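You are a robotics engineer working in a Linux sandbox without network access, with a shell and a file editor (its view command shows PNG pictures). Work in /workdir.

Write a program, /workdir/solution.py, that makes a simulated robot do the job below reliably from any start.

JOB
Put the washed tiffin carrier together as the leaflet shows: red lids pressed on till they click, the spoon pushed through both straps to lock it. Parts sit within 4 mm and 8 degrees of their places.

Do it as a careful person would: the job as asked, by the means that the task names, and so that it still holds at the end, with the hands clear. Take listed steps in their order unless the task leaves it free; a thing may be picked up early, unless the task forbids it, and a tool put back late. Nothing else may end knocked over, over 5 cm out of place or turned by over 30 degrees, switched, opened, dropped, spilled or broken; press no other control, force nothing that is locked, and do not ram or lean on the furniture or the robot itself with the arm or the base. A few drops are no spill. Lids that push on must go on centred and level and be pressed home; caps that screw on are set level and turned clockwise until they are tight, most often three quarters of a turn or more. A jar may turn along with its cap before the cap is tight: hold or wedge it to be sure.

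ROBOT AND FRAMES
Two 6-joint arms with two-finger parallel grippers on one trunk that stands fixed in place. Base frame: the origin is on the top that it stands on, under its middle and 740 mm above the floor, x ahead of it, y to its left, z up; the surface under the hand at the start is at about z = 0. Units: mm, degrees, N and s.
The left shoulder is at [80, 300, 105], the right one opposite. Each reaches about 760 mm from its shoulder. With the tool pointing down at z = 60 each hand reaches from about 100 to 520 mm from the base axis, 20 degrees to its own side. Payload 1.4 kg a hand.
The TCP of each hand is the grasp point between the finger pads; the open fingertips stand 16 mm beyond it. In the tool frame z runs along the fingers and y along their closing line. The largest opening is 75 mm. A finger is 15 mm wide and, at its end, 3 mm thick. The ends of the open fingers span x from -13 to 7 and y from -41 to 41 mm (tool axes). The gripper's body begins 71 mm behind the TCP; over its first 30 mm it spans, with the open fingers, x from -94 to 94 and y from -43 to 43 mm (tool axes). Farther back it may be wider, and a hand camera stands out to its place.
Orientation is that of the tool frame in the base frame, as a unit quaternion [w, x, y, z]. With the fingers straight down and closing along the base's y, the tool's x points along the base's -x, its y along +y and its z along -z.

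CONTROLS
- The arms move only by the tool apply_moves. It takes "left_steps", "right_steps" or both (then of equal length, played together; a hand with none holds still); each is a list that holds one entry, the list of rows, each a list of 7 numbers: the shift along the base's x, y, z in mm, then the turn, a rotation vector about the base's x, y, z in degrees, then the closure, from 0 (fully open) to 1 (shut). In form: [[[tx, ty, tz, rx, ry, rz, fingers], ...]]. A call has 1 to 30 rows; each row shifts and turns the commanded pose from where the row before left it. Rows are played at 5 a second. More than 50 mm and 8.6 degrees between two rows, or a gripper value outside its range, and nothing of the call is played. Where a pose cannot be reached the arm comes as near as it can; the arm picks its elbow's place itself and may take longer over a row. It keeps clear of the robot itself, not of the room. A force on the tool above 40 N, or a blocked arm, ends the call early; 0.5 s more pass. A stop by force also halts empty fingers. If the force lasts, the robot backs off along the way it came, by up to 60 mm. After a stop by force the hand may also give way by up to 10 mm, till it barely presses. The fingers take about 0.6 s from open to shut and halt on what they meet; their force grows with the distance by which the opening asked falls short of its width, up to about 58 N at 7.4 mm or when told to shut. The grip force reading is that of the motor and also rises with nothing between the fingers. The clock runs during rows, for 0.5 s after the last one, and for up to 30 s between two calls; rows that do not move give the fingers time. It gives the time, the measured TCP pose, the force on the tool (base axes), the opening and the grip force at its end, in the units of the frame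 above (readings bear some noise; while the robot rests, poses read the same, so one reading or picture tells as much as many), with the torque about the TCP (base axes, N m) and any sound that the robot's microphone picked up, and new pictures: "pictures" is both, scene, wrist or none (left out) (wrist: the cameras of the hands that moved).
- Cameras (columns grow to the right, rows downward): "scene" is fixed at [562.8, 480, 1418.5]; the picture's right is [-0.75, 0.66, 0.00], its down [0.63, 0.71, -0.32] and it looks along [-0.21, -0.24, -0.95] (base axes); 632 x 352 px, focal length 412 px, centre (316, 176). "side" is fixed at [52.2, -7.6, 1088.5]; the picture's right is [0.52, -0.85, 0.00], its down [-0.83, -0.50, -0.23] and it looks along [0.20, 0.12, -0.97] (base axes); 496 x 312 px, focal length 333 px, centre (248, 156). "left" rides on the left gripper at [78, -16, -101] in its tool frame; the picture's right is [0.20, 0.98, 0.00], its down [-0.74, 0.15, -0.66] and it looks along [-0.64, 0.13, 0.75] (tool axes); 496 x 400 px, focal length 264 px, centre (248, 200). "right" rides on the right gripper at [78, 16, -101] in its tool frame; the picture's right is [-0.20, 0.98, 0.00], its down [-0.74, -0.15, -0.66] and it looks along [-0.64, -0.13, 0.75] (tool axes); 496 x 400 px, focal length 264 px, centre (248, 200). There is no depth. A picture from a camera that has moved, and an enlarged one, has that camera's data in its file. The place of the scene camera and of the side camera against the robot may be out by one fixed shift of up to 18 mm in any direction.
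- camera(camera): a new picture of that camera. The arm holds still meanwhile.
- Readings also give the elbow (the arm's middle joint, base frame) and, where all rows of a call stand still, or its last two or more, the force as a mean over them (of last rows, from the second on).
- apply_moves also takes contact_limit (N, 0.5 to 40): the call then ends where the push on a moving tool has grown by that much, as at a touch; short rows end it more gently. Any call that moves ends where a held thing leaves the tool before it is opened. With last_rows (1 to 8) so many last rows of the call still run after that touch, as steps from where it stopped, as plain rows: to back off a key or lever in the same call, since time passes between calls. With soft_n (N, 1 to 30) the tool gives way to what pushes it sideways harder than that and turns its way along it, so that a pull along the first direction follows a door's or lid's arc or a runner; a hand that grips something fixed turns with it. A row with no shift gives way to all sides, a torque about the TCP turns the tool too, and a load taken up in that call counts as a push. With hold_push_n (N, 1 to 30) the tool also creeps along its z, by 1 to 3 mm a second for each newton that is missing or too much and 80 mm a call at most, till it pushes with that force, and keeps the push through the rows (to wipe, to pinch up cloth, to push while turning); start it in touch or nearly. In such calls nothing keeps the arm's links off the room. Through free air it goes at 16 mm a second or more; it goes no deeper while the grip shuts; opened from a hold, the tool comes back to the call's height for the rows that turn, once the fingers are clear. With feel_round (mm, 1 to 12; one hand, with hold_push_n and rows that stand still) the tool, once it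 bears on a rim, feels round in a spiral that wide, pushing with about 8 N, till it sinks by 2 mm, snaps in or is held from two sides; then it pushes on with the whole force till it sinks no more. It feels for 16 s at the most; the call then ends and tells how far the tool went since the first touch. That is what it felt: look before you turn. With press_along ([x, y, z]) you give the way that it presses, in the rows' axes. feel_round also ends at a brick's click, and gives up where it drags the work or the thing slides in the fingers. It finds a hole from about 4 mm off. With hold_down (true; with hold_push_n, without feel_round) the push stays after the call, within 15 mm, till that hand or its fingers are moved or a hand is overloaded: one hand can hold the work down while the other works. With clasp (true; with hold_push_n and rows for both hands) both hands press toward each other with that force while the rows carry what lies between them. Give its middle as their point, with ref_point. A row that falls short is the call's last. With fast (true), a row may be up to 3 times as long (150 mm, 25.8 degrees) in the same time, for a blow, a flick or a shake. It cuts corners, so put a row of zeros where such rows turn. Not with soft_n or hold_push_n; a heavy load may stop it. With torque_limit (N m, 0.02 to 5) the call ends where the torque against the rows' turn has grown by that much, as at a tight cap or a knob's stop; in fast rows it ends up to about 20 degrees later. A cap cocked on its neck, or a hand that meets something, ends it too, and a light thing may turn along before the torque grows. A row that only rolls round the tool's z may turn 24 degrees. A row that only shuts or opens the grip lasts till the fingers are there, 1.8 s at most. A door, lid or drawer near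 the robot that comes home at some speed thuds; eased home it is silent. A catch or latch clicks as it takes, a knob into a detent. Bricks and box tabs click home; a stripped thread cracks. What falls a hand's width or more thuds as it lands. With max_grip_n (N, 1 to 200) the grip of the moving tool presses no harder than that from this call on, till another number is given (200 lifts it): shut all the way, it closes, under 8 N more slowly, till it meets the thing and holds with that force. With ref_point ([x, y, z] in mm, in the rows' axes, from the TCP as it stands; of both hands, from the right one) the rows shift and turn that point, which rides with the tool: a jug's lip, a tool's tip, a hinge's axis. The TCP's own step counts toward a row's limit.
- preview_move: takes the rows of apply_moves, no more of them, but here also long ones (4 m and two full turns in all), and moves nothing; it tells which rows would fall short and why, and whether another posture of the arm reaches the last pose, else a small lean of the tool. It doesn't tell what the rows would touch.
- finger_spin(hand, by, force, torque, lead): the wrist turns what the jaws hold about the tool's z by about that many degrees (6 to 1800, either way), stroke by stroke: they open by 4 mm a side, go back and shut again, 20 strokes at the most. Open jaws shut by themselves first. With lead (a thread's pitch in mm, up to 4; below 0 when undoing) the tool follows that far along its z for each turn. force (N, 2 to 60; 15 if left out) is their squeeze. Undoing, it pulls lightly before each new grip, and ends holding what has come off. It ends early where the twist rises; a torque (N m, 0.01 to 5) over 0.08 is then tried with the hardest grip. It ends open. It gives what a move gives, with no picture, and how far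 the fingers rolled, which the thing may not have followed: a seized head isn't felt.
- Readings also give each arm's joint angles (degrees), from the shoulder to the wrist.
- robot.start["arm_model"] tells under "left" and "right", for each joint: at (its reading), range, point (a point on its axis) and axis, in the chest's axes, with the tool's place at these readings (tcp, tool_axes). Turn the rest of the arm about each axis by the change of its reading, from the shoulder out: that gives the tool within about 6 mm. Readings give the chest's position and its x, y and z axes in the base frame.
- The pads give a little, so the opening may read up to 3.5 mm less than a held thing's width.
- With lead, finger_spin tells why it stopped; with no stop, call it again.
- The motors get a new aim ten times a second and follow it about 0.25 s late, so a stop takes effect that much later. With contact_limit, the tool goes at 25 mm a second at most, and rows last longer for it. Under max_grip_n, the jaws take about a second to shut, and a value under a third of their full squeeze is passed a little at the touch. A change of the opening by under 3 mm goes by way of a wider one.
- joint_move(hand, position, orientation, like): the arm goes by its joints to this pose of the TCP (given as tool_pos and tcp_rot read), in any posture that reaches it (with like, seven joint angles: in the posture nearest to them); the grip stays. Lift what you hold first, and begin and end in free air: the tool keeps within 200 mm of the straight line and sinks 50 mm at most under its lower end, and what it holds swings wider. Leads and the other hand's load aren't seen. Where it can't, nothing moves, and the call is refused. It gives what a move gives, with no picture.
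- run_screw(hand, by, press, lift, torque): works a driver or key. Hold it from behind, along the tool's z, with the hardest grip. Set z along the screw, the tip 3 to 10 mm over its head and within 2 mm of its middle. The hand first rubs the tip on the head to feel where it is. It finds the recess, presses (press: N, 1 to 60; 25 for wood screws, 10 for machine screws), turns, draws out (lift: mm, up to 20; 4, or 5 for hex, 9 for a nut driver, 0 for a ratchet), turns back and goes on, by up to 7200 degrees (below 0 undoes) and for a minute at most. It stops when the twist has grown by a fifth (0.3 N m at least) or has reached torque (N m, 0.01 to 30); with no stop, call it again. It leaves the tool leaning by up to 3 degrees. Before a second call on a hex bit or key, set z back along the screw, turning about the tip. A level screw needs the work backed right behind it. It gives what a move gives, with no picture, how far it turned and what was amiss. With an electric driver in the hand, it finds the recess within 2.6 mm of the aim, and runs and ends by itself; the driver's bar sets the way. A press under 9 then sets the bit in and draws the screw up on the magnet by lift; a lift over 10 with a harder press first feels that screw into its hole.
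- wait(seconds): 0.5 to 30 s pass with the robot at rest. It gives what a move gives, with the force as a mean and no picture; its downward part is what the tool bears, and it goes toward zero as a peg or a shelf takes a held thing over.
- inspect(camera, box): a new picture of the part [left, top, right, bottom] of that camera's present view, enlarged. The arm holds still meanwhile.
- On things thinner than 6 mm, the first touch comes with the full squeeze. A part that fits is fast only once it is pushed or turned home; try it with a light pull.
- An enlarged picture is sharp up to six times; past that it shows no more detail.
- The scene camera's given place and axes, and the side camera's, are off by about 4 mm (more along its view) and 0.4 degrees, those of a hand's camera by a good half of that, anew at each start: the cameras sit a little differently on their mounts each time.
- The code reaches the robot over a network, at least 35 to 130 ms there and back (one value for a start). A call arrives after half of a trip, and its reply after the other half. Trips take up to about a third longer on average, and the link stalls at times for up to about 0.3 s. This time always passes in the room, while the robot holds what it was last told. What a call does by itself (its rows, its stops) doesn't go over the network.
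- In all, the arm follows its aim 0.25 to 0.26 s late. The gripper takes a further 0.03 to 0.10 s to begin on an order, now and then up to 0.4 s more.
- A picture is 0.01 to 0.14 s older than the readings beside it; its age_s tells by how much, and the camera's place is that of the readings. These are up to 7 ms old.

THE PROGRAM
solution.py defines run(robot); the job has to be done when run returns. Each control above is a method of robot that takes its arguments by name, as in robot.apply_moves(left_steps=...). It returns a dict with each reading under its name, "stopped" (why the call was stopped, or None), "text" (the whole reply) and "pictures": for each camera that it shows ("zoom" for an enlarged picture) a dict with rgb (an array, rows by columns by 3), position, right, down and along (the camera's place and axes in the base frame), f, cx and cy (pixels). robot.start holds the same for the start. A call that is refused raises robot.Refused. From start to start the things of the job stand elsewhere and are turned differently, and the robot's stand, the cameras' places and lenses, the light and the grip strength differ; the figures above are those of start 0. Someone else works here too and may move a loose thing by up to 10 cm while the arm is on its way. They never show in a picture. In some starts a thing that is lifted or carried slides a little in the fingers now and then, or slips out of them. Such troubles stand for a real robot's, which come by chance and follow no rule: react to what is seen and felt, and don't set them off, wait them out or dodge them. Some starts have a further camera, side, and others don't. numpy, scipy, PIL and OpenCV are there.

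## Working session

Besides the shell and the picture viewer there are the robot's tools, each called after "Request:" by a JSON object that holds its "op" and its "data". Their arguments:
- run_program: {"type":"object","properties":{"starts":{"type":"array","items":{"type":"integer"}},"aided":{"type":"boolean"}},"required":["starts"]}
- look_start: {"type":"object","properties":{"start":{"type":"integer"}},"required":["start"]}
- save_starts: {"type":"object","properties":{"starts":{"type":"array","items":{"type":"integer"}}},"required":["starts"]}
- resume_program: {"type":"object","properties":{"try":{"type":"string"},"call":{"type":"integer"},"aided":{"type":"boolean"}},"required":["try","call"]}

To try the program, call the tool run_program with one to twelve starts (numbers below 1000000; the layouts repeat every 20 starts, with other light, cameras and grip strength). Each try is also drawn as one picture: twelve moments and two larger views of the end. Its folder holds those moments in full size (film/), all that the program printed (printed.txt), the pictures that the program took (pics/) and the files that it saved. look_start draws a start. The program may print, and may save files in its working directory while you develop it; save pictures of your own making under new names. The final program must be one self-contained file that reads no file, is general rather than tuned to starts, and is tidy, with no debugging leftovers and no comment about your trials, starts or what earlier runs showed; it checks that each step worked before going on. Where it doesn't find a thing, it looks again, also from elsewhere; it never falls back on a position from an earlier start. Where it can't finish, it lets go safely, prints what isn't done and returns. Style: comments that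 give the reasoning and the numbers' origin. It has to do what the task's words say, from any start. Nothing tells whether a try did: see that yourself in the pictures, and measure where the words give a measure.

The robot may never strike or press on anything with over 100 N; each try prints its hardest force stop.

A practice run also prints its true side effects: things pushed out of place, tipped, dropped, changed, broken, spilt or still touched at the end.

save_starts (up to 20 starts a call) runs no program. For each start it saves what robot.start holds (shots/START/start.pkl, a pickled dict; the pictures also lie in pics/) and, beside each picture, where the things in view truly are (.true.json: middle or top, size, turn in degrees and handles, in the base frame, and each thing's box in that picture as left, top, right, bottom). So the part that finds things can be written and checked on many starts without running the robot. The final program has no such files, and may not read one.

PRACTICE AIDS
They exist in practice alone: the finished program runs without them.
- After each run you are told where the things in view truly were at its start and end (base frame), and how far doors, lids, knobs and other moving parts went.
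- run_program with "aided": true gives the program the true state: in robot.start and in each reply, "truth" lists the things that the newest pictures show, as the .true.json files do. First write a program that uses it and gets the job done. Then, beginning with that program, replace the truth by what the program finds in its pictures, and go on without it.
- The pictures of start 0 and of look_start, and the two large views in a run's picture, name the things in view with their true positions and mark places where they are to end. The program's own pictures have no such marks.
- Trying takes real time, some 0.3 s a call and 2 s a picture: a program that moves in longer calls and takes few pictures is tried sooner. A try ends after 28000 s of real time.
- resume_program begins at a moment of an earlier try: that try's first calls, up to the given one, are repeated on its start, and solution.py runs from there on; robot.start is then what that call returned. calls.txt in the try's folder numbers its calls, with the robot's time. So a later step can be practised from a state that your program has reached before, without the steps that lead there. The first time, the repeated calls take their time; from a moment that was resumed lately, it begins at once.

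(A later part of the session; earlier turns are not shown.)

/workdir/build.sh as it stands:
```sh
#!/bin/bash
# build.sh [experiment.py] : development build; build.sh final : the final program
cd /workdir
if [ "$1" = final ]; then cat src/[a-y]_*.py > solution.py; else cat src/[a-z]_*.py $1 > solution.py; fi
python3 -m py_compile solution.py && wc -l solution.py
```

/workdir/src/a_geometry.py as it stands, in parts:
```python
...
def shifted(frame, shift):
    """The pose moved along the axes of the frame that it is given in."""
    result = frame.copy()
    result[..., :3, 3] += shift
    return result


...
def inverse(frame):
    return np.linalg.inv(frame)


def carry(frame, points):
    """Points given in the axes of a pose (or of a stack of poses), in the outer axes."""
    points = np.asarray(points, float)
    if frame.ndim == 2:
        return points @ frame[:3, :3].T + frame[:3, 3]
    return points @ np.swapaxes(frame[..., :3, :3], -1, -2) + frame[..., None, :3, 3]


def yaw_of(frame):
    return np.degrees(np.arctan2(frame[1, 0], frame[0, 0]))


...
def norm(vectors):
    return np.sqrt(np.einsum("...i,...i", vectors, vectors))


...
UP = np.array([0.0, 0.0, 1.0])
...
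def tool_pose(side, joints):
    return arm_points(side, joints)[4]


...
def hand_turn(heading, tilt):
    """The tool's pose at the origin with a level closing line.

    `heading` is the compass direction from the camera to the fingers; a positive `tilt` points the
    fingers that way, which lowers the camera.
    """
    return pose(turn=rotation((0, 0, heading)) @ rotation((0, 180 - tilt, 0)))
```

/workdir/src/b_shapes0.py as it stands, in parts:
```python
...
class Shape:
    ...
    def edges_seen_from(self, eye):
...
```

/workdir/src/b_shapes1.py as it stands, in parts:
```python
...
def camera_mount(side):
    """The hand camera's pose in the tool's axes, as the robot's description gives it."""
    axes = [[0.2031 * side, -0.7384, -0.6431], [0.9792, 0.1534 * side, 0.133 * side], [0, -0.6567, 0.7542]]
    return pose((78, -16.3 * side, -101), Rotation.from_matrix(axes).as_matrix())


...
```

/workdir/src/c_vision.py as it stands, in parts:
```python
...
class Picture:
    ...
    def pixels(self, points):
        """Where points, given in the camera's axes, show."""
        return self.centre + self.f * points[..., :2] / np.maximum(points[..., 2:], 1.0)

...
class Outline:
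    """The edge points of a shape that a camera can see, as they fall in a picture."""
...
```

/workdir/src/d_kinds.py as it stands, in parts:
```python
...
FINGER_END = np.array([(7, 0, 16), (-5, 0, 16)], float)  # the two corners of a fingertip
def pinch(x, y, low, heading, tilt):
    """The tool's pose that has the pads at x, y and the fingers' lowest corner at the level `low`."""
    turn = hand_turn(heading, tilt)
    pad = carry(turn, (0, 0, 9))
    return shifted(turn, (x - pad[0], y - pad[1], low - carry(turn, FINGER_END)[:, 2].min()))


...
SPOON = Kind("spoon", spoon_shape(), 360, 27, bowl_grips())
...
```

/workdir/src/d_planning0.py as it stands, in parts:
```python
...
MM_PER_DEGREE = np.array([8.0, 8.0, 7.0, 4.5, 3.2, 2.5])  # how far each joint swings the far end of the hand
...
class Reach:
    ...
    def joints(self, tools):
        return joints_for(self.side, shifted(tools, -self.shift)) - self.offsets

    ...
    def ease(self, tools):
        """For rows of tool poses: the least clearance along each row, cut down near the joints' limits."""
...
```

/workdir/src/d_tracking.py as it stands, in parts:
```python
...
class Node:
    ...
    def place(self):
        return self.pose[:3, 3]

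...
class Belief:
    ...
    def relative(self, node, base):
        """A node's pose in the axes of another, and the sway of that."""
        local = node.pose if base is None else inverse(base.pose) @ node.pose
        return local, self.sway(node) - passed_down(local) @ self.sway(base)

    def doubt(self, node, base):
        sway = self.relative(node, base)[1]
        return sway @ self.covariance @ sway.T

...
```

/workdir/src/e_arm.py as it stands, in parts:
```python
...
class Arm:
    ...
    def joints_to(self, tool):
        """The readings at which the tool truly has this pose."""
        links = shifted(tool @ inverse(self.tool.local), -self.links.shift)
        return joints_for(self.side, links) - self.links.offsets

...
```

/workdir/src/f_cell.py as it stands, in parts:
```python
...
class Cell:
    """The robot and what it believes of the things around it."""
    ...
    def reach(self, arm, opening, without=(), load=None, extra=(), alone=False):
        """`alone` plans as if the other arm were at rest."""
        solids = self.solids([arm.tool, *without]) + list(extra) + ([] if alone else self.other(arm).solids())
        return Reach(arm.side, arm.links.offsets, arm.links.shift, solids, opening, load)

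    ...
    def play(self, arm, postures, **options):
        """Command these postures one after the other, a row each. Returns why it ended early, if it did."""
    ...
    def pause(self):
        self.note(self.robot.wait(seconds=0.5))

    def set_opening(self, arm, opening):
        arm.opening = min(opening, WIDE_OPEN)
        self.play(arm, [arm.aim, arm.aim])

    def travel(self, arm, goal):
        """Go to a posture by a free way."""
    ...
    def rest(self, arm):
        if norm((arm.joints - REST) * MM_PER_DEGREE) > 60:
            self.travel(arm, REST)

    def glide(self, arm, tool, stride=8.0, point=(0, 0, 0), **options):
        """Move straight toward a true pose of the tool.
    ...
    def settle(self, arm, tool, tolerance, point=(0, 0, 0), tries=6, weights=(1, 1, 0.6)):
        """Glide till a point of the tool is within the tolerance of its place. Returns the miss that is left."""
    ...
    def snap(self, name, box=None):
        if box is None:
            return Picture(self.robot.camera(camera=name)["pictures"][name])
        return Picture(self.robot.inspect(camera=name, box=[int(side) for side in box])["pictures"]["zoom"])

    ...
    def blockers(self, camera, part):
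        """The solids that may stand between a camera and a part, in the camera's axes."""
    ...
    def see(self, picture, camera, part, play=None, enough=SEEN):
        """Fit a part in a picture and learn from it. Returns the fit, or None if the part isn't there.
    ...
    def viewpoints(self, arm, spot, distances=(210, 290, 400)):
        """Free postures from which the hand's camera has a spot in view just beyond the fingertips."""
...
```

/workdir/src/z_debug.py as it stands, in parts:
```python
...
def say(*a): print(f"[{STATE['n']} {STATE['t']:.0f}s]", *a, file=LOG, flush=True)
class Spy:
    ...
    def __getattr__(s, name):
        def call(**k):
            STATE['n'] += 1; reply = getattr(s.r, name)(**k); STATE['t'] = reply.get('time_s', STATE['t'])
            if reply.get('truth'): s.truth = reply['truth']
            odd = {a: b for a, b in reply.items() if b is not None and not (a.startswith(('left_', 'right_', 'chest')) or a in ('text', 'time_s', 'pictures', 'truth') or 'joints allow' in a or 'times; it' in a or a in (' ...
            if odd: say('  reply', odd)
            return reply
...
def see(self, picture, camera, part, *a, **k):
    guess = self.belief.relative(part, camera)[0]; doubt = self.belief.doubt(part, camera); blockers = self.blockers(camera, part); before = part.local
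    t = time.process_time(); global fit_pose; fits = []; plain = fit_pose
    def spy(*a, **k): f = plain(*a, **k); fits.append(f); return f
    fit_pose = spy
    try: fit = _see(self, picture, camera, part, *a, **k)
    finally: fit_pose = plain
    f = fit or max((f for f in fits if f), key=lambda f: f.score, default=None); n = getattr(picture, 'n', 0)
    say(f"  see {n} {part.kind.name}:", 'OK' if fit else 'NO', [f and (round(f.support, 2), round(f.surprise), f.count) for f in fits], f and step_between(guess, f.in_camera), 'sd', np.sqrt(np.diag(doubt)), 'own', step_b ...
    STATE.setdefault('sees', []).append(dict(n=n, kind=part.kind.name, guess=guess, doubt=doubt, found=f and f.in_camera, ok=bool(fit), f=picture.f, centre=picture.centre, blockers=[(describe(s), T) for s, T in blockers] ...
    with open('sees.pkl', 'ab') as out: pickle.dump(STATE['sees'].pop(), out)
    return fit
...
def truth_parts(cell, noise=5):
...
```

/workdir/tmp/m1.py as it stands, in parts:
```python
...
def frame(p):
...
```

View /workdir/tmp/a.png

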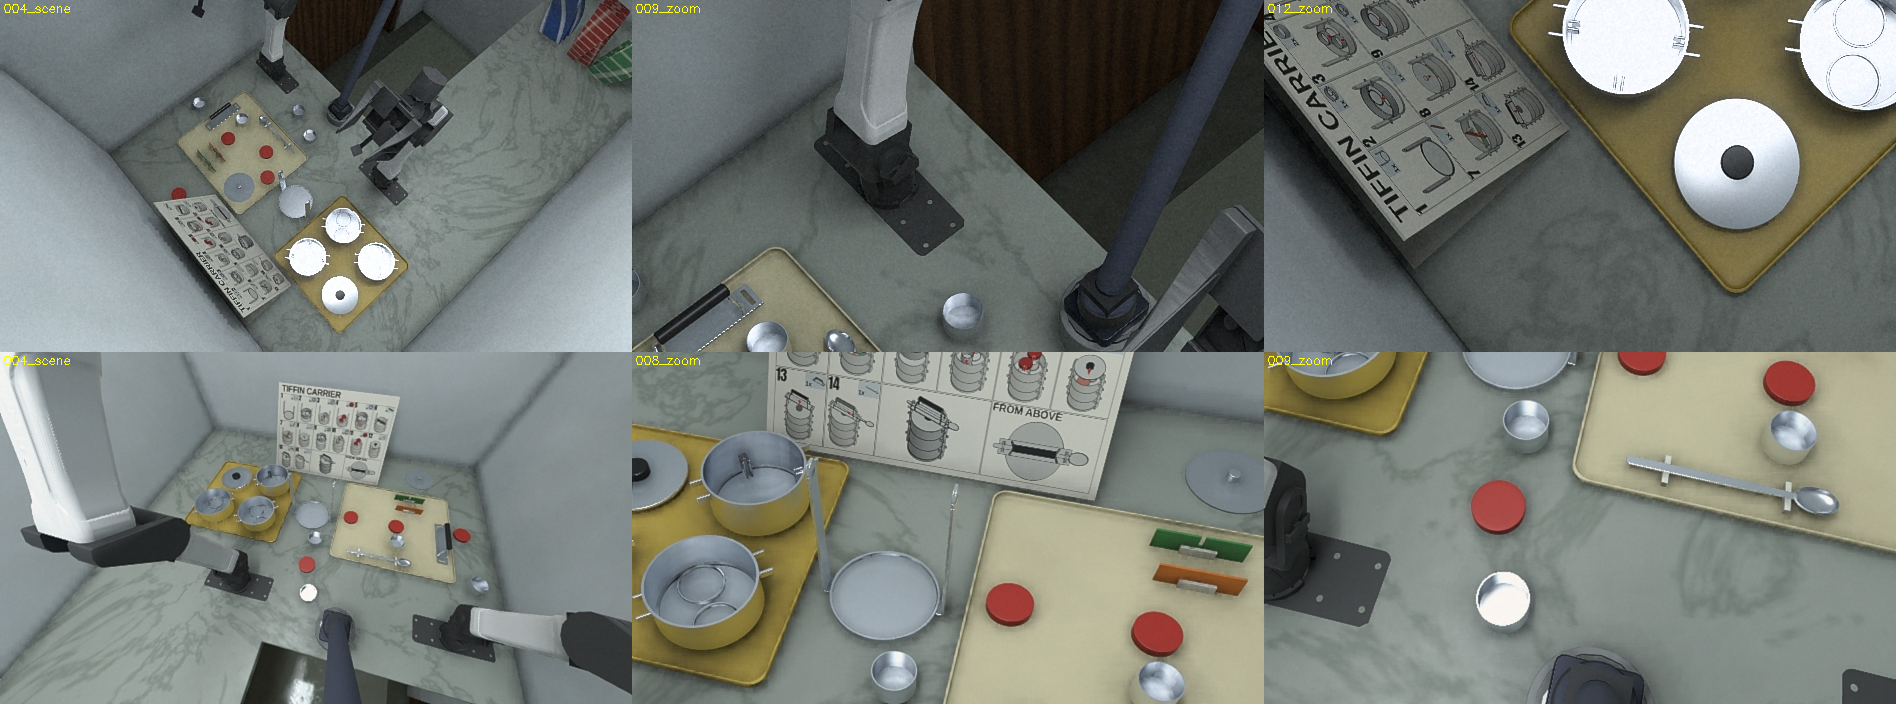

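```bash
cd /workdir && cat >> src/f_cell.py <<'E'

    def in_view(self, picture, camera, part):
        """The share of a part's outline that a picture should show."""
        in_camera = self.belief.relative(part, camera)[0]
        shown = Outline(picture, part.shape, in_camera, self.blockers(camera, part)).count
        return shown / len(part.shape.edges_seen_from(inverse(in_camera)[:3, 3])[0])

    def calibrate(self, arm, frame):
        """Look at the frame and what stands round it from very different postures."""
        views = self.viewpoints(arm, carry(frame.pose, (0, 0, 60)), (270, 350, 430))
        taken = [views[np.argmin(norm((views - np.median(views, axis=0)) * MM_PER_DEGREE))]]
        for _ in range(4):
            self.travel(arm, taken[-1])
            self.pause()
            picture = self.snap(arm.name)
            if self.see(picture, arm.camera, frame):
                for part in self.parts:
                    near = norm(part.place - arm.camera.place) < 450
                    if part is not frame and near and self.in_view(picture, arm.camera, part) > 0.7:
                        self.see(picture, arm.camera, part, enough=0.7)
            taken.append(views[np.argmax(norm(views[:, None] - taken).min(axis=1))])
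E
cat > e8.py <<'E'
def run(robot):
    cell = Cell(Spy(robot)); truth_parts(cell); L, R = cell.arms; frame = cell.parts[0]
    try:
        cell.rest(R)
        for arm in cell.arms:
            cell.calibrate(arm, frame); say(arm.name, arm.links.errors, np.sqrt(np.diag(cell.belief.covariance)[arm.links.slot])); cell.rest(arm)
        for p in cell.parts: say(p.kind.name, p.place[:2] - p.true['centre'][:2], np.sqrt(np.diag(cell.belief.doubt(p, None))))
        # touch the table
        spot = np.array([190., 150, 0])
        for tilt in (0, 30):
            cell.set_opening(L, 30)
            T = pinch(*spot[:2], 0, -50, tilt); cell.travel(L, L.joints_to(shifted(T, UP * 70)))
            for h in (40, 20, 10, 6): cell.glide(L, shifted(T, UP * h))
            say('settled', cell.settle(L, shifted(T, UP * 5), .6))
            for k in range(9):
                aim = L.joints_to(shifted(L.tool.pose, -1.5 * UP)) - L.joints + L.aim
                cell.play(L, [aim]); say(tilt, 'low corner z', carry(L.tool.pose, FINGER_END)[:, 2], 'F', L.force, 'lag', (tool_pose(1, L.aim) - tool_pose(1, L.joints))[:3, 3])
            cell.glide(L, shifted(T, UP * 70))
        cell.set_opening(L, 50); shots = []
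        for heading in (-90, -20, -160):
            T = shifted(hand_turn(heading, 5), (250, 140, 120)); cell.travel(L, L.joints_to(T))
            views = cell.viewpoints(R, carry(L.tool.pose, (-20, 0, -25)), (210, 260))
            cams = tool_pose(-1, views) @ camera_mount(-1); views = views[np.argsort(cams[:, 2, 3] + .3 * np.abs(cams[:, 0, 3] - 250))]
            cell.travel(R, views[0]); cell.pause()
            lens = cell.lenses['right']; c = lens.pixels(carry(cell.belief.relative(L.tool, R.camera)[0], (-25, 0, -30)))
            c = np.clip(c, (112, 90), (384, 310)); p = cell.snap('right', [*(c - (112, 90)), *(c + (112, 90))])
            shots.append((p.rgb, p.f, p.centre, cell.belief.relative(L.tool, R.camera)[0], L.width))
            cell.rest(R)
        pickle.dump(shots, open('shots.pkl', 'wb'))
    except Exception: say(traceback.format_exc())
E
./build.sh e8.py
```

```text
1508 solution.py
```

Request:
{"op": "run_program", "data": {"starts": [4], "aided": true}}

```text
start 4: the program ran to its end; ended at 90 s after 55 calls; force stops 1, the hardest at 41 N; side effects: none; picture: runs/010_start4/film.png
truly, at the start (base frame, mm): tiffin frame middle [300.0, 0.0, 92.0], turned -90.0 degrees; two-well tin middle [240.0, 181.0, 28.0], turned -51.0 degrees; pickle pot middle [124.0, -17.0, 15.0], turned 125.0 degrees; pickle pot middle [258.0, -282.0, 19.0], turned -154.0 degrees; two-well tin middle [244.0, 341.0, 28.0], turned -51.0 degrees; pickle pot middle [544.0, -345.0, 15.0], turned 94.0 degrees; pickle pot middle [24.0, -173.0, 15.0], turned -139.0 degrees; deep grooved tin middle [400.0, 178.0, 33.0], turned -51.0 degrees; long divider middle [445.0, -330.0, 18.0], turned -90.0 degrees; short divider middle [395.0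, -330.0, 18.0], turned -90.0 degrees; flat inner lid middle [418.0, -175.0, 11.0], turned -90.0 degrees; black-knobbed lid middle [404.0, 338.0, 15.0], turned -91.0 degrees; carrying handle middle [290.0, -437.0, 32.0], turned 0.0 degrees; locking spoon middle [185.0, -240.0, 14.0], turned -90.0 degrees; pickle pot lid middle [265.0, -121.0, 9.0], turned -69.0 degrees; pickle pot lid middle [318.0, -213.0, 9.0], turned -90.0 degrees
truly, at the end (base frame, mm): tiffin frame middle [300.0, 1.0, 92.0], turned -91.0 degrees; two-well tin middle [240.0, 183.0, 28.0], turned -52.0 degrees; pickle pot middle [124.0, -17.0, 15.0], turned 125.0 degrees; pickle pot middle [258.0, -282.0, 19.0], turned -154.0 degrees; two-well tin middle [244.0, 342.0, 28.0], turned -51.0 degrees; pickle pot middle [544.0, -345.0, 15.0], turned 94.0 degrees; pickle pot middle [24.0, -173.0, 15.0], turned -139.0 degrees; deep grooved tin middle [400.0, 178.0, 33.0], turned -51.0 degrees; long divider middle [445.0, -330.0, 18.0], turned -90.0 degrees; short divider middle [395.0, -330.0, 18.0], turned -90.0 degrees; flat inner lid middle [418.0, -175.0, 11.0], turned -90.0 degrees; black-knobbed lid middle [404.0, 338.0, 15.0], turned -91.0 degrees; carrying handle middle [290.0, -437.0, 32.0], turned 0.0 degrees; locking spoon middle [185.0, -240.0, 14.0], turned -90.0 degrees; pickle pot lid middle [265.0, -121.0, 9.0], turned -69.0 degrees; pickle pot lid middle [318.0, -213.0, 9.0], turned -90.0 degrees
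```

```bash
cd /workdir && cat runs/010_start4/log.txt | cut -c1-220
```

```text
[4 10s]   see 4 frame: OK [(0.81, 3, 696)] [12.26  9.68 13.95  1.57 -1.67  2.44] sd [18.13 10.44 14.41  2.97  2.67  5.49] own [ 0.27  4.44  0.02 -0.01  0.01  1.11] 0.3s
[4 10s]   see 4 red lid: OK [(0.92, 5, 132)] [11.15  1.22 -1.06  0.08  0.19  1.06] sd [7.75 9.11 0.66 0.19 0.22 1.59] own [ 7.94 -2.43 -0.09  0.    0.    0.  ] 0.1s
[7 14s]   see 7 frame: OK [(0.81, 9, 610)] [ 4.    1.66  4.4   0.53 -1.8  -0.18] sd [2.53 2.46 2.84 0.51 0.71 0.25] own [ 0.4  -1.18  0.01 -0.01  0.02 -2.15] 0.2s
[7 14s]   see 7 deep tin: OK [(0.78, 2, 522)] [-5.03 -0.51 -0.96 -0.11 -0.11 -0.32] sd [7.1  7.03 0.78 0.18 0.18 5.03] own [-4.08 -0.4  -0.06  0.01 -0.02 -0.43] 0.1s
[7 14s]   see 7 red lid: OK [(0.94, 11, 132)] [-0.2   1.82 -0.27 -0.04  0.07  0.1 ] sd [0.88 0.52 0.57 0.15 0.16 0.54] own [-0.39  0.8   0.06 -0.01  0.02 -0.  ] 0.1s
[10 20s]   see 10 frame: OK [(0.85, 12, 665)] [-1.17 -2.31 -0.2  -0.12  0.    0.31] sd [1.04 1.1  1.04 0.29 0.25 0.24] own [ 0.16 -0.69  0.04 -0.01 -0.02  0.34] 0.2s
[10 20s]   see 10 pot: OK [(0.87, 4, 190)] [-2.76 11.43 -0.55 -0.09  0.06 -0.  ] sd [7.29 6.93 0.56 0.17 0.17 0.47] own [-2.31 10.22 -0.07 -0.    0.   -0.  ] 0.1s
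[13 25s]   see 13 frame: OK [(0.8, 5, 596)] [ 0.45 -1.1   1.17 -0.06 -0.19 -0.01] sd [0.67 0.7  0.76 0.16 0.18 0.17] own [ 0.09  0.17  0.02 -0.01  0.   -0.04] 0.2s
[13 25s]   see 13 red lid: OK [(0.85, 2, 132)] [ 0.52  0.47 -0.49 -0.    0.08  0.02] sd [0.63 0.42 0.42 0.15 0.16 0.45] own [ 0.71  0.12 -0.08 -0.02  0.    0.  ] 0.1s
[13 25s] left [-0.1  -0.01 -0.34  3.75 -2.24 -4.3   2.59  0.37 -1.94] [0.4  0.17 0.37 0.35 0.08 0.2  2.38 2.23 0.6 ]
[17 35s]   see 17 frame: OK [(0.76, 1, 549)] [-5.14 -2.81  4.43 -0.59  0.79 -0.76] sd [16.67  8.8  14.3   3.04  2.6   2.29] own [-0.73 -0.11  0.01 -0.01 -0.01 -0.02] 0.3s
[17 35s]   see 17 two-well tin: OK [(0.79, 2, 420)] [-3.98  7.15  0.22  0.07  0.15 -0.4 ] sd [6.77 6.86 0.72 0.22 0.17 5.02] own [-3.6   6.37 -0.02  0.02  0.06 -0.33] 0.1s
[20 39s]   see 20 frame: OK [(0.75, 4, 626)] [-2.52  1.42  2.29  0.03  0.95  0.25] sd [2.19 2.43 2.33 0.31 0.59 0.27] own [-0.58  0.81 -0.   -0.04  0.    0.37] 0.2s
[20 39s]   see 20 two-well tin: OK [(0.82, 15, 325)] [ 2.02  0.3   1.28  0.01  0.24 -0.  ] sd [0.73 0.91 0.67 0.15 0.18 0.55] own [ 1.39 -0.85  0.18 -0.05 -0.02  0.24] 0.1s
[20 39s]   see 20 red lid: OK [(0.95, 29, 131)] [-1.28  3.03 -1.25 -0.09  0.2   0.24] sd [0.61 0.77 0.51 0.14 0.14 0.32] own [-1.02  1.55  0.12 -0.06  0.03  0.  ] 0.1s
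[20 39s]   see 20 red lid: OK [(0.94, 9, 132)] [12.06 10.3  -1.1  -0.06  0.11  0.14] sd [6.73 6.85 0.53 0.14 0.13 0.31] own [11.26  8.82 -0.14 -0.02 -0.01 -0.  ] 0.1s
[23 47s]   see 23 frame: OK [(0.84, 21, 692)] [ 2.69  0.05 -1.21  0.16 -0.04 -0.58] sd [0.89 1.   0.88 0.26 0.2  0.2 ] own [ 0.79 -0.82  0.01 -0.01  0.03 -0.3 ] 0.2s
[23 47s]   see 23 pot: OK [(0.81, 13, 178)] [ 1.78 -2.77  0.09 -0.03  0.31 -0.15] sd [0.69 1.18 0.5  0.15 0.16 0.3 ] own [ 1.14 -2.05  0.17 -0.05  0.12  0.  ] 0.1s
[26 52s]   see 26 frame: OK [(0.79, 3, 595)] [-0.38  0.46  0.37 -0.04 -0.06  0.04] sd [0.67 0.68 0.67 0.16 0.16 0.16] own [ 0.    0.06 -0.   -0.01 -0.01  0.02] 0.2s
[26 52s]   see 26 two-well tin: OK [(0.8, 13, 361)] [ 0.04  1.23  1.28  0.17  0.09 -0.32] sd [0.45 0.71 0.46 0.14 0.13 0.47] own [-0.02  0.49  0.09  0.02 -0.04 -0.19] 0.1s
[26 52s]   see 26 flat lid: OK [(0.85, 7, 175)] [-0.53  9.02  1.18  0.23 -0.06  0.05] sd [6.73 6.77 0.53 0.14 0.13 0.3 ] own [-0.62  8.22  0.15  0.06  0.02  0.  ] 0.1s
[26 52s] right [-0.27  0.88 -0.13  0.21 -0.17 -2.18 -0.5  -3.32 -3.61] [0.28 0.15 0.43 0.42 0.07 0.18 2.06 1.68 0.53]
[27 57s] frame [1.92 0.35] [1.63 1.64 0.14 0.07 0.06 0.27]
[27 57s] two-well tin [1.96 3.55] [1.67 1.97 0.18 0.08 0.08 0.48]
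[27 57s] pot [ 0.49 -0.44] [1.84 1.76 0.18 0.1  0.09 0.1 ]
[27 57s] pot [-6.33 -3.12] [6.5 6.5 0.2 0.1 0.1 0.1]
[27 57s] two-well tin [-11.63  -1.09] [6.5 6.5 0.2 0.1 0.1 5. ]
[27 57s] pot [-3.66 -2.72] [6.5 6.5 0.2 0.1 0.1 0.1]
[27 57s] pot [2.06 5.21] [6.5 6.5 0.2 0.1 0.1 0.1]
[27 57s] deep tin [1.98 1.11] [1.89 1.83 0.2  0.1  0.09 0.49]
[27 57s] long divider [4.52 0.47] [6.5 6.5 0.2 0.1 0.1 5. ]
[27 57s] short divider [-4.61 -2.29] [6.5 6.5 0.2 0.1 0.1 5. ]
[27 57s] flat lid [ 3.18 -0.48] [1.69 1.94 0.19 0.09 0.09 0.1 ]
[27 57s] knobbed lid [2.7  1.07] [6.5 6.5 0.2 0.1 0.1 0.1]
[27 57s] handle [-3.27 -0.65] [6.5 6.5 0.2 0.1 0.1 5. ]
[27 57s] spoon [ 7.47 -6.3 ] [6.5 6.5 0.2 0.1 0.1 5. ]
[27 57s] red lid [ 2.8  -1.28] [1.72 1.68 0.17 0.09 0.09 0.1 ]
[27 57s] red lid [ 5.52 -3.52] [1.68 1.96 0.2  0.1  0.1  0.1 ]
[38 72s] settled 0.4588362640612165
[39 73s] 0 low corner z [4.68 4.68] F [ 0.8 -1.6 13.2] lag [-2.96  6.18 -2.67]
[40 74s] 0 low corner z [4.28 4.28] F [ 1.4 -3.  16.7] lag [-2.98  6.21 -3.76]
[41 75s] 0 low corner z [3.91 3.89] F [ 0.6 -3.1 20.5] lag [-2.91  5.64 -4.85]
[42 76s] 0 low corner z [2.99 2.92] F [-0.5 -2.2 21.2] lag [-2.64  4.88 -5.34]
[43 77s] 0 low corner z [1.7  1.57] F [ 0.6 -3.7 25.2] lag [-1.97  4.02 -5.42]
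[44 77s] 0 low corner z [1.07 0.9 ] F [ 1.5 -4.3 27.2] lag [-1.8   3.86 -6.21]
[45 78s] 0 low corner z [0.47 0.3 ] F [ 2.1 -6.4 32.2] lag [-1.23  3.7  -7.09]
[46 79s] 0 low corner z [0.25 0.09] F [ 0.6 -3.8 33.7] lag [-1.37  3.45 -8.38]
[47 80s]   reply {'stopped': 'stopped in row 1 (left hand): the force on the tool passed its limit at 41 N (the readings are from after the stop); the commanded pose is now the measured one', 'stops so far': '1, the hard
[47 80s] 0 low corner z [3.92 3.94] F [-0.9  0.3 20.2] lag [0. 0. 0.]
[48 83s]   reply {'stops so far': '1, the hardest at 41 N'}
[49 84s]   reply {'stops so far': '1, the hardest at 41 N'}
[50 86s]   reply {'stops so far': '1, the hardest at 41 N'}
[51 87s]   reply {'left hand out of reach, approached as far as the arm can': "row 2 (row 2: the arm would meet the robot's body; short by 5.0 mm and 0.0 degrees)", 'stops so far': '1, the hardest at 41 N'}
[52 88s]   reply {'left hand out of reach, approached as far as the arm can': "row 1 (row 1: the arm would meet the robot's body; short by 7.0 mm and 0.0 degrees)", 'stops so far': '1, the hardest at 41 N'}
[53 89s]   reply {'left hand out of reach, approached as far as the arm can': "row 1 (row 1: the arm would meet the robot's body; short by 8.0 mm and 0.0 degrees)", 'stops so far': '1, the hardest at 41 N'}
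[54 90s]   reply {'left hand out of reach, approached as far as the arm can': "row 1 (row 1: the arm would meet the robot's body; short by 8.0 mm and 0.0 degrees)", 'stops so far': '1, the hardest at 41 N'}
[55 90s]   reply {'left hand out of reach, approached as far as the arm can': "row 1 (row 1: the arm would meet the robot's body; short by 7.0 mm and 0.0 degrees)", 'stops so far': '1, the hardest at 41 N'}
[55 90s] Traceback (most recent call last):
  File "solution.py", line 1492, in run
    say('settled', cell.settle(L, shifted(T, UP * 5), .6))
                   ~~~~~~~~~~~^^^^^^^^^^^^^^^^^^^^^^^^^^^
  File "solution.py", line 1333, in settle
    raise Trouble(f"the {arm.name} hand was stopped: {ended}")
<run_path>.Trouble: the left hand was stopped: left hand out of reach, approached as far as the arm can
```

```bash
cd /workdir && python3 - <<'E'
s=open('src/z_debug.py').read()
s=s.replace("dict(n=n, kind=part.kind.name,","dict(n=n, cam=getattr(picture, 'name', None), joints={a.name: a.joints for a in self.arms}, part=self.parts.index(part) if part in self.parts else -1, pose=part.pose, info=f and f.information, kind=part.kind.name,")
s=s.replace("or a in ('taken', 'head pan, tilt'))","or a in ('taken', 'head pan, tilt', 'stops so far'))")
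open('src/z_debug.py','w').write(s)
E
cat > e8.py <<'E'
def run(robot):
    cell = Cell(Spy(robot)); truth_parts(cell); L, R = cell.arms; frame = cell.parts[0]; rng = np.random.default_rng(1)
    try:
        cell.rest(R)
        for arm in cell.arms:
            cell.calibrate(arm, frame)
            near = [p for p in cell.parts if p.kind.period and p.kind is not SPOON and p.place[1] * arm.side > 0 or p is frame]
            for k in range(14):
                part = near[k % len(near)]; views = cell.viewpoints(arm, carry(part.pose, (0, 0, 30)), (190, 250))
                if not len(views): continue
                cell.travel(arm, views[rng.integers(len(views))]); cell.pause(); picture = cell.snap(arm.name)
                for p in [part] + [p for p in cell.parts if p is not part]:
                    if norm(p.place - arm.camera.place) < 380 and cell.in_view(picture, arm.camera, p) > .6: cell.see(picture, arm.camera, p)
            say(arm.name, arm.links.errors, np.sqrt(np.diag(cell.belief.covariance)[arm.links.slot])); cell.rest(arm)
        for p in cell.parts: say(p.kind.name, p.place[:2] - p.true['centre'][:2], np.sqrt(np.diag(cell.belief.doubt(p, None))))
        for tilt in (0, 25):
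            cell.set_opening(L, 30); reach = cell.reach(L, 30)
            c = np.array([pinch(x, y, 0, h, tilt) for x in range(160, 280, 20) for y in range(60, 220, 20) for h in range(-120, 60, 15)])
            T = c[np.argmax(reach.ease(np.stack([shifted(c, UP * h) for h in (18, 40, 70)], 1)) - .01 * np.abs(reach.joints(c)[:, 5]).clip(0, 200).__array__().round() if 0 else reach.ease(np.stack([shifted(c, UP * h) for h in (28, 40, 70)], 1)))]
            say('touch at', T[:3, 3], yaw_of(T)); cell.travel(L, L.joints_to(shifted(T, UP * 70)))
            for h in (40, 20, 10, 6): cell.glide(L, shifted(T, UP * h))
            say('settled', cell.settle(L, shifted(T, UP * 4), .6))
            for k in range(9):
                aim = L.joints_to(shifted(L.tool.pose, -1.5 * UP)) - L.joints + L.aim
                cell.play(L, [aim]); say(tilt, 'low corner z', carry(L.tool.pose, FINGER_END)[:, 2], 'F', L.force, 'lag', (tool_pose(1, L.aim) - tool_pose(1, L.joints))[:3, 3])
                if L.force[2] > 22: break
            cell.glide(L, shifted(T, UP * 70))
        cell.set_opening(L, 50); shots = []
        for heading in (-90, -20, -150):
            T = shifted(hand_turn(heading, 0), (200, 60, 110))
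            try: cell.travel(L, L.joints_to(T))
            except Trouble as t: say(t); continue
            views = cell.viewpoints(R, carry(L.tool.pose, (-20, 0, -25)), (210, 260))
            cams = tool_pose(-1, views) @ camera_mount(-1); views = views[np.argsort(cams[:, 2, 3] + .3 * np.abs(cams[:, 0, 3] - 200))]
            cell.travel(R, views[0]); cell.pause()
            lens = cell.lenses['right']; c = lens.pixels(carry(cell.belief.relative(L.tool, R.camera)[0], (-25, 0, -30)))
            c = np.clip(c, (112, 90), (384, 310)); p = cell.snap('right', [*(c - (112, 90)), *(c + (112, 90))])
            shots.append((p.rgb, p.f, p.centre, cell.belief.relative(L.tool, R.camera)[0], L.width)); pickle.dump(shots, open('shots.pkl', 'wb'))
            cell.rest(R)
    except Exception: say(traceback.format_exc())
E
./build.sh e8.py
```

```text
1518 solution.py
```

Request:
{"op": "run_program", "data": {"starts": [3], "aided": true}}

```text
start 3: the program ran to its end; ended at 238 s after 149 calls; force stops 0; side effects: none; picture: runs/011_start3/film.png
truly, at the start (base frame, mm): tiffin frame middle [229.0, 152.0, 92.0], turned 3.0 degrees; two-well tin middle [290.0, 330.0, 28.0], turned -50.0 degrees; pickle pot middle [579.0, -146.0, 15.0], turned -58.0 degrees; pickle pot middle [586.0, -272.0, 15.0], turned 15.0 degrees; two-well tin middle [290.0, 490.0, 28.0], turned -50.0 degrees; pickle pot middle [57.0, -89.0, 15.0], turned 162.0 degrees; pickle pot middle [494.0, -279.0, 19.0], turned 7.0 degrees; deep grooved tin middle [450.0, 330.0, 33.0], turned -50.0 degrees; long divider middle [495.0, -180.0, 18.0], turned -90.0 degrees; short divider middle [445.0, -180.0, 18.0], turned -90.0 degrees; flat inner lid middle [468.0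, -25.0, 11.0], turned -90.0 degrees; black-knobbed lid middle [450.0, 490.0, 15.0], turned -90.0 degrees; carrying handle middle [336.0, -362.0, 28.0], turned 169.0 degrees; locking spoon middle [235.0, -90.0, 14.0], turned -90.0 degrees; pickle pot lid middle [475.0, 125.0, 5.0], turned 172.0 degrees; pickle pot lid middle [319.0, 24.0, 9.0], turned 104.0 degrees
truly, at the end (base frame, mm): tiffin frame middle [229.0, 152.0, 92.0], turned 3.0 degrees; two-well tin middle [290.0, 330.0, 28.0], turned -50.0 degrees; pickle pot middle [579.0, -146.0, 15.0], turned -58.0 degrees; pickle pot middle [586.0, -272.0, 15.0], turned 15.0 degrees; two-well tin middle [290.0, 490.0, 28.0], turned -50.0 degrees; pickle pot middle [57.0, -89.0, 15.0], turned 162.0 degrees; pickle pot middle [494.0, -279.0, 19.0], turned 7.0 degrees; deep grooved tin middle [450.0, 330.0, 33.0], turned -50.0 degrees; long divider middle [495.0, -180.0, 18.0], turned -90.0 degrees; short divider middle [445.0, -180.0, 18.0], turned -90.0 degrees; flat inner lid middle [468.0, -25.0, 11.0], turned -90.0 degrees; black-knobbed lid middle [450.0, 490.0, 15.0], turned -90.0 degrees; carrying handle middle [336.0, -362.0, 28.0], turned 169.0 degrees; locking spoon middle [235.0, -90.0, 14.0], turned -90.0 degrees; pickle pot lid middle [475.0, 125.0, 5.0], turned 172.0 degrees; pickle pot lid middle [319.0, 24.0, 9.0], turned 104.0 degrees
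```

```bash
cd /workdir && grep -v " see " runs/011_start3/log.txt | cut -c1-200; grep " see " runs/011_start3/log.txt | sed -E 's/.*see ([0-9]+) ([^:]*): (..) \[(\([^)]*\)|None).*/\1 \2 \3 \4/' | tr '\n' ';'
```

```text
[56 92s] left [-0.04 -0.04 -0.72  1.18 -0.66  2.13 -0.63  0.02 -1.34] [0.39 0.09 0.22 0.22 0.06 0.16 1.92 1.94 0.32]
[111 185s] right [-0.55  0.13  0.34  2.69 -1.94  0.26 -0.12 -1.98 -1.07] [0.21 0.1  0.18 0.17 0.05 0.15 1.76 1.37 0.29]
[112 190s] frame [-0.35 -2.08] [1.45 1.48 0.15 0.06 0.05 0.23]
[112 190s] two-well tin [-0.01  1.73] [1.42 1.7  0.15 0.08 0.08 0.24]
[112 190s] pot [-0.48 -1.45] [1.4  1.59 0.15 0.09 0.09 0.1 ]
[112 190s] pot [ 1.79 -0.77] [1.86 1.41 0.18 0.1  0.09 0.1 ]
[112 190s] two-well tin [-0.5   2.54] [1.55 2.01 0.16 0.08 0.07 0.25]
[112 190s] pot [-3.66 -2.72] [6.5 6.5 0.2 0.1 0.1 0.1]
[112 190s] pot [ 0.71 -2.46] [1.74 1.38 0.14 0.09 0.09 0.1 ]
[112 190s] deep tin [0.89 1.24] [1.58 1.53 0.15 0.07 0.07 0.24]
[112 190s] long divider [ 7.37 10.58] [1.49 1.55 0.18 0.1  0.09 0.27]
[112 190s] short divider [-0.14 -2.43] [1.37 1.54 0.14 0.09 0.08 0.22]
[112 190s] flat lid [-1.52 -3.66] [1.5  1.4  0.18 0.09 0.09 0.1 ]
[112 190s] knobbed lid [1.63 1.97] [1.41 2.09 0.17 0.08 0.08 0.1 ]
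[112 190s] handle [-0.66 -4.24] [1.94 1.39 0.18 0.09 0.08 0.25]
[112 190s] spoon [ 7.47 -6.3 ] [6.5 6.5 0.2 0.1 0.1 5. ]
[112 190s] red lid [6.73 3.91] [6.5 6.5 0.2 0.1 0.1 0.1]
[112 190s] red lid [ 2.63 -7.26] [1.5  1.45 0.19 0.1  0.1  0.1 ]
[113 192s] touch at [160.  60.  16.] 180.0
[124 206s] settled 0.719486328651542
[125 207s] 0 low corner z [3.69 3.68] F [ 1.3 -2.8  1.5] lag [ 1.12 -1.48 -1.08]
[126 208s] 0 low corner z [2.27 2.28] F [-1.1  1.   2. ] lag [ 0.81 -0.96 -1.17]
[127 209s] 0 low corner z [1.35 1.39] F [0.9 0.2 5.7] lag [ 0.4  -0.75 -1.77]
[128 210s] 0 low corner z [1.17 1.18] F [-1.   3.5  8.5] lag [ 0.09 -0.73 -3.06]
[129 210s] 0 low corner z [0.93 0.87] F [ 0.9  0.9 13.4] lag [ 0.68 -0.81 -4.25]
[130 211s] 0 low corner z [0.66 0.55] F [ 2.5  0.1 18.3] lag [ 1.16 -0.68 -5.43]
[131 212s] 0 low corner z [-0.04 -0.15] F [ 3.5  1.9 23.3] lag [ 1.84 -1.24 -6.22]
[133 216s] touch at [156.33  60.98  17.46] 165.00000000000003
[140 224s] settled 0.5853849314142809
[141 225s] 25 low corner z [2.44 7.5 ] F [-1.   1.2  0.4] lag [-0.97 -1.14  0.09]
[142 226s] 25 low corner z [1.74 6.81] F [-2.5 -2.   5.8] lag [-1.08 -1.23 -0.7 ]
[143 226s] 25 low corner z [1.44 6.51] F [-2.   0.4 12.1] lag [-0.88 -1.21 -1.89]
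[144 227s] 25 low corner z [0.83 5.92] F [-3.6  0.4 17.2] lag [-0.99 -1.59 -2.78]
[145 228s] 25 low corner z [0.33 5.4 ] F [-3.2  2.9 20.6] lag [-0.79 -1.66 -3.77]
[146 229s] 25 low corner z [-0.77  4.3 ] F [-2.1  2.9 23.2] lag [-0.61 -1.92 -4.16]
[149 238s] Traceback (most recent call last):
  File "solution.py", line 1513, in run
    cell.travel(R, views[0]); cell.pause()
                   ~~~~~^^^
IndexError: index 0 is out of bounds for axis 0 with size 0

4 frame OK (0.74, 1, 686);4 red lid OK (0.87, 16, 132);7 frame OK (0.76, 13, 722);7 red lid OK (0.92, 8, 132);10 frame OK (0.75, 5, 681);10 red lid OK (0.86, 3, 132);13 frame OK (0.73, 3, 679);13 red lid OK (0.88, 6, 132);16 frame OK (0.73, 3, 650);20 two-well tin OK (0.78, 2, 528);23 two-well tin OK (0.8, 21, 475);26 deep tin OK (0.83, 7, 410);29 frame OK (0.75, 2, 649);32 two-well tin OK (0.76, 6, 516);32 deep tin OK (0.75, 23, 430);32 knobbed lid OK (0.89, 2, 246);35 two-well tin OK (0.79, 25, 486);38 deep tin OK (0.67, 14, 589);38 knobbed lid OK (0.95, 4, 260);41 frame OK (0.72, 1, 654);44 two-well tin OK (0.78, 4, 490);44 deep tin OK (0.71, 4, 338);44 knobbed lid OK (0.86, 2, 179);47 two-well tin OK (0.77, 6, 516);47 knobbed lid OK (0.86, 15, 241);50 deep tin OK (0.72, 2, 605);50 knobbed lid OK (0.94, 0, 282);53 frame OK (0.73, 1, 656);56 two-well tin OK (0.77, 1, 490);56 two-well tin OK (0.72, 3, 351);60 frame OK (0.82, 3, 674);60 red lid NO (0.98, 53, 131);63 frame OK (0.84, 12, 664);63 red lid NO (0.94, 47, 108);66 frame OK (0.83, 6, 617);66 two-well tin OK (0.81, 14, 346);66 deep tin OK (0.84, 1, 318);69 frame OK (0.83, 4, 634);69 red lid NO (0.95, 67, 132);72 frame OK (0.85, 5, 605);75 long divider OK (0.75, 1, 211);75 pot OK (0.75, 25, 189);75 pot OK (0.83, 23, 189);75 pot OK (0.9, 13, 170);75 short divider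 OK (0.69, 4, 192);78 short divider OK (0.74, 5, 200);78 pot OK (0.83, 17, 189);78 pot OK (0.82, 5, 183);78 pot OK (0.94, 5, 189);78 long divider NO (0.69, 43, 218);81 handle OK (0.78, 5, 383);81 pot NO (0.86, 59, 139);84 frame OK (0.81, 10, 629);87 long divider OK (0.68, 11, 211);87 pot NO (0.86, 56, 188);87 pot NO (0.9, 45, 139);87 short divider OK (0.81, 22, 122);87 flat lid OK (0.9, 20, 221);90 short divider OK (0.94, 24, 184);90 long divider NO (0.53, 18, 150);93 handle OK (0.75, 18, 396);96 frame OK (0.83, 16, 614);96 red lid NO (0.98, 83, 131);99 long divider NO (0.1, 1, 164);99 pot NO (0.87, 48, 162);99 pot NO (0.9, 44, 176);99 pot OK (0.91, 30, 189);99 short divider OK (0.82, 6, 186);102 short divider OK (0.81, 2, 199);102 pot OK (0.68, 33, 189);102 pot OK (0.95, 1, 189);102 long divider NO (0.42, 9, 218);102 handle OK (0.82, 6, 364);105 handle OK (0.75, 3, 390);108 frame OK (0.84, 6, 591);111 long divider NO (0.27, 3, 210);111 pot OK (0.83, 26, 189);111 short divider OK (0.83, 1, 151);111 flat lid OK (0.84, 3, 210);
```

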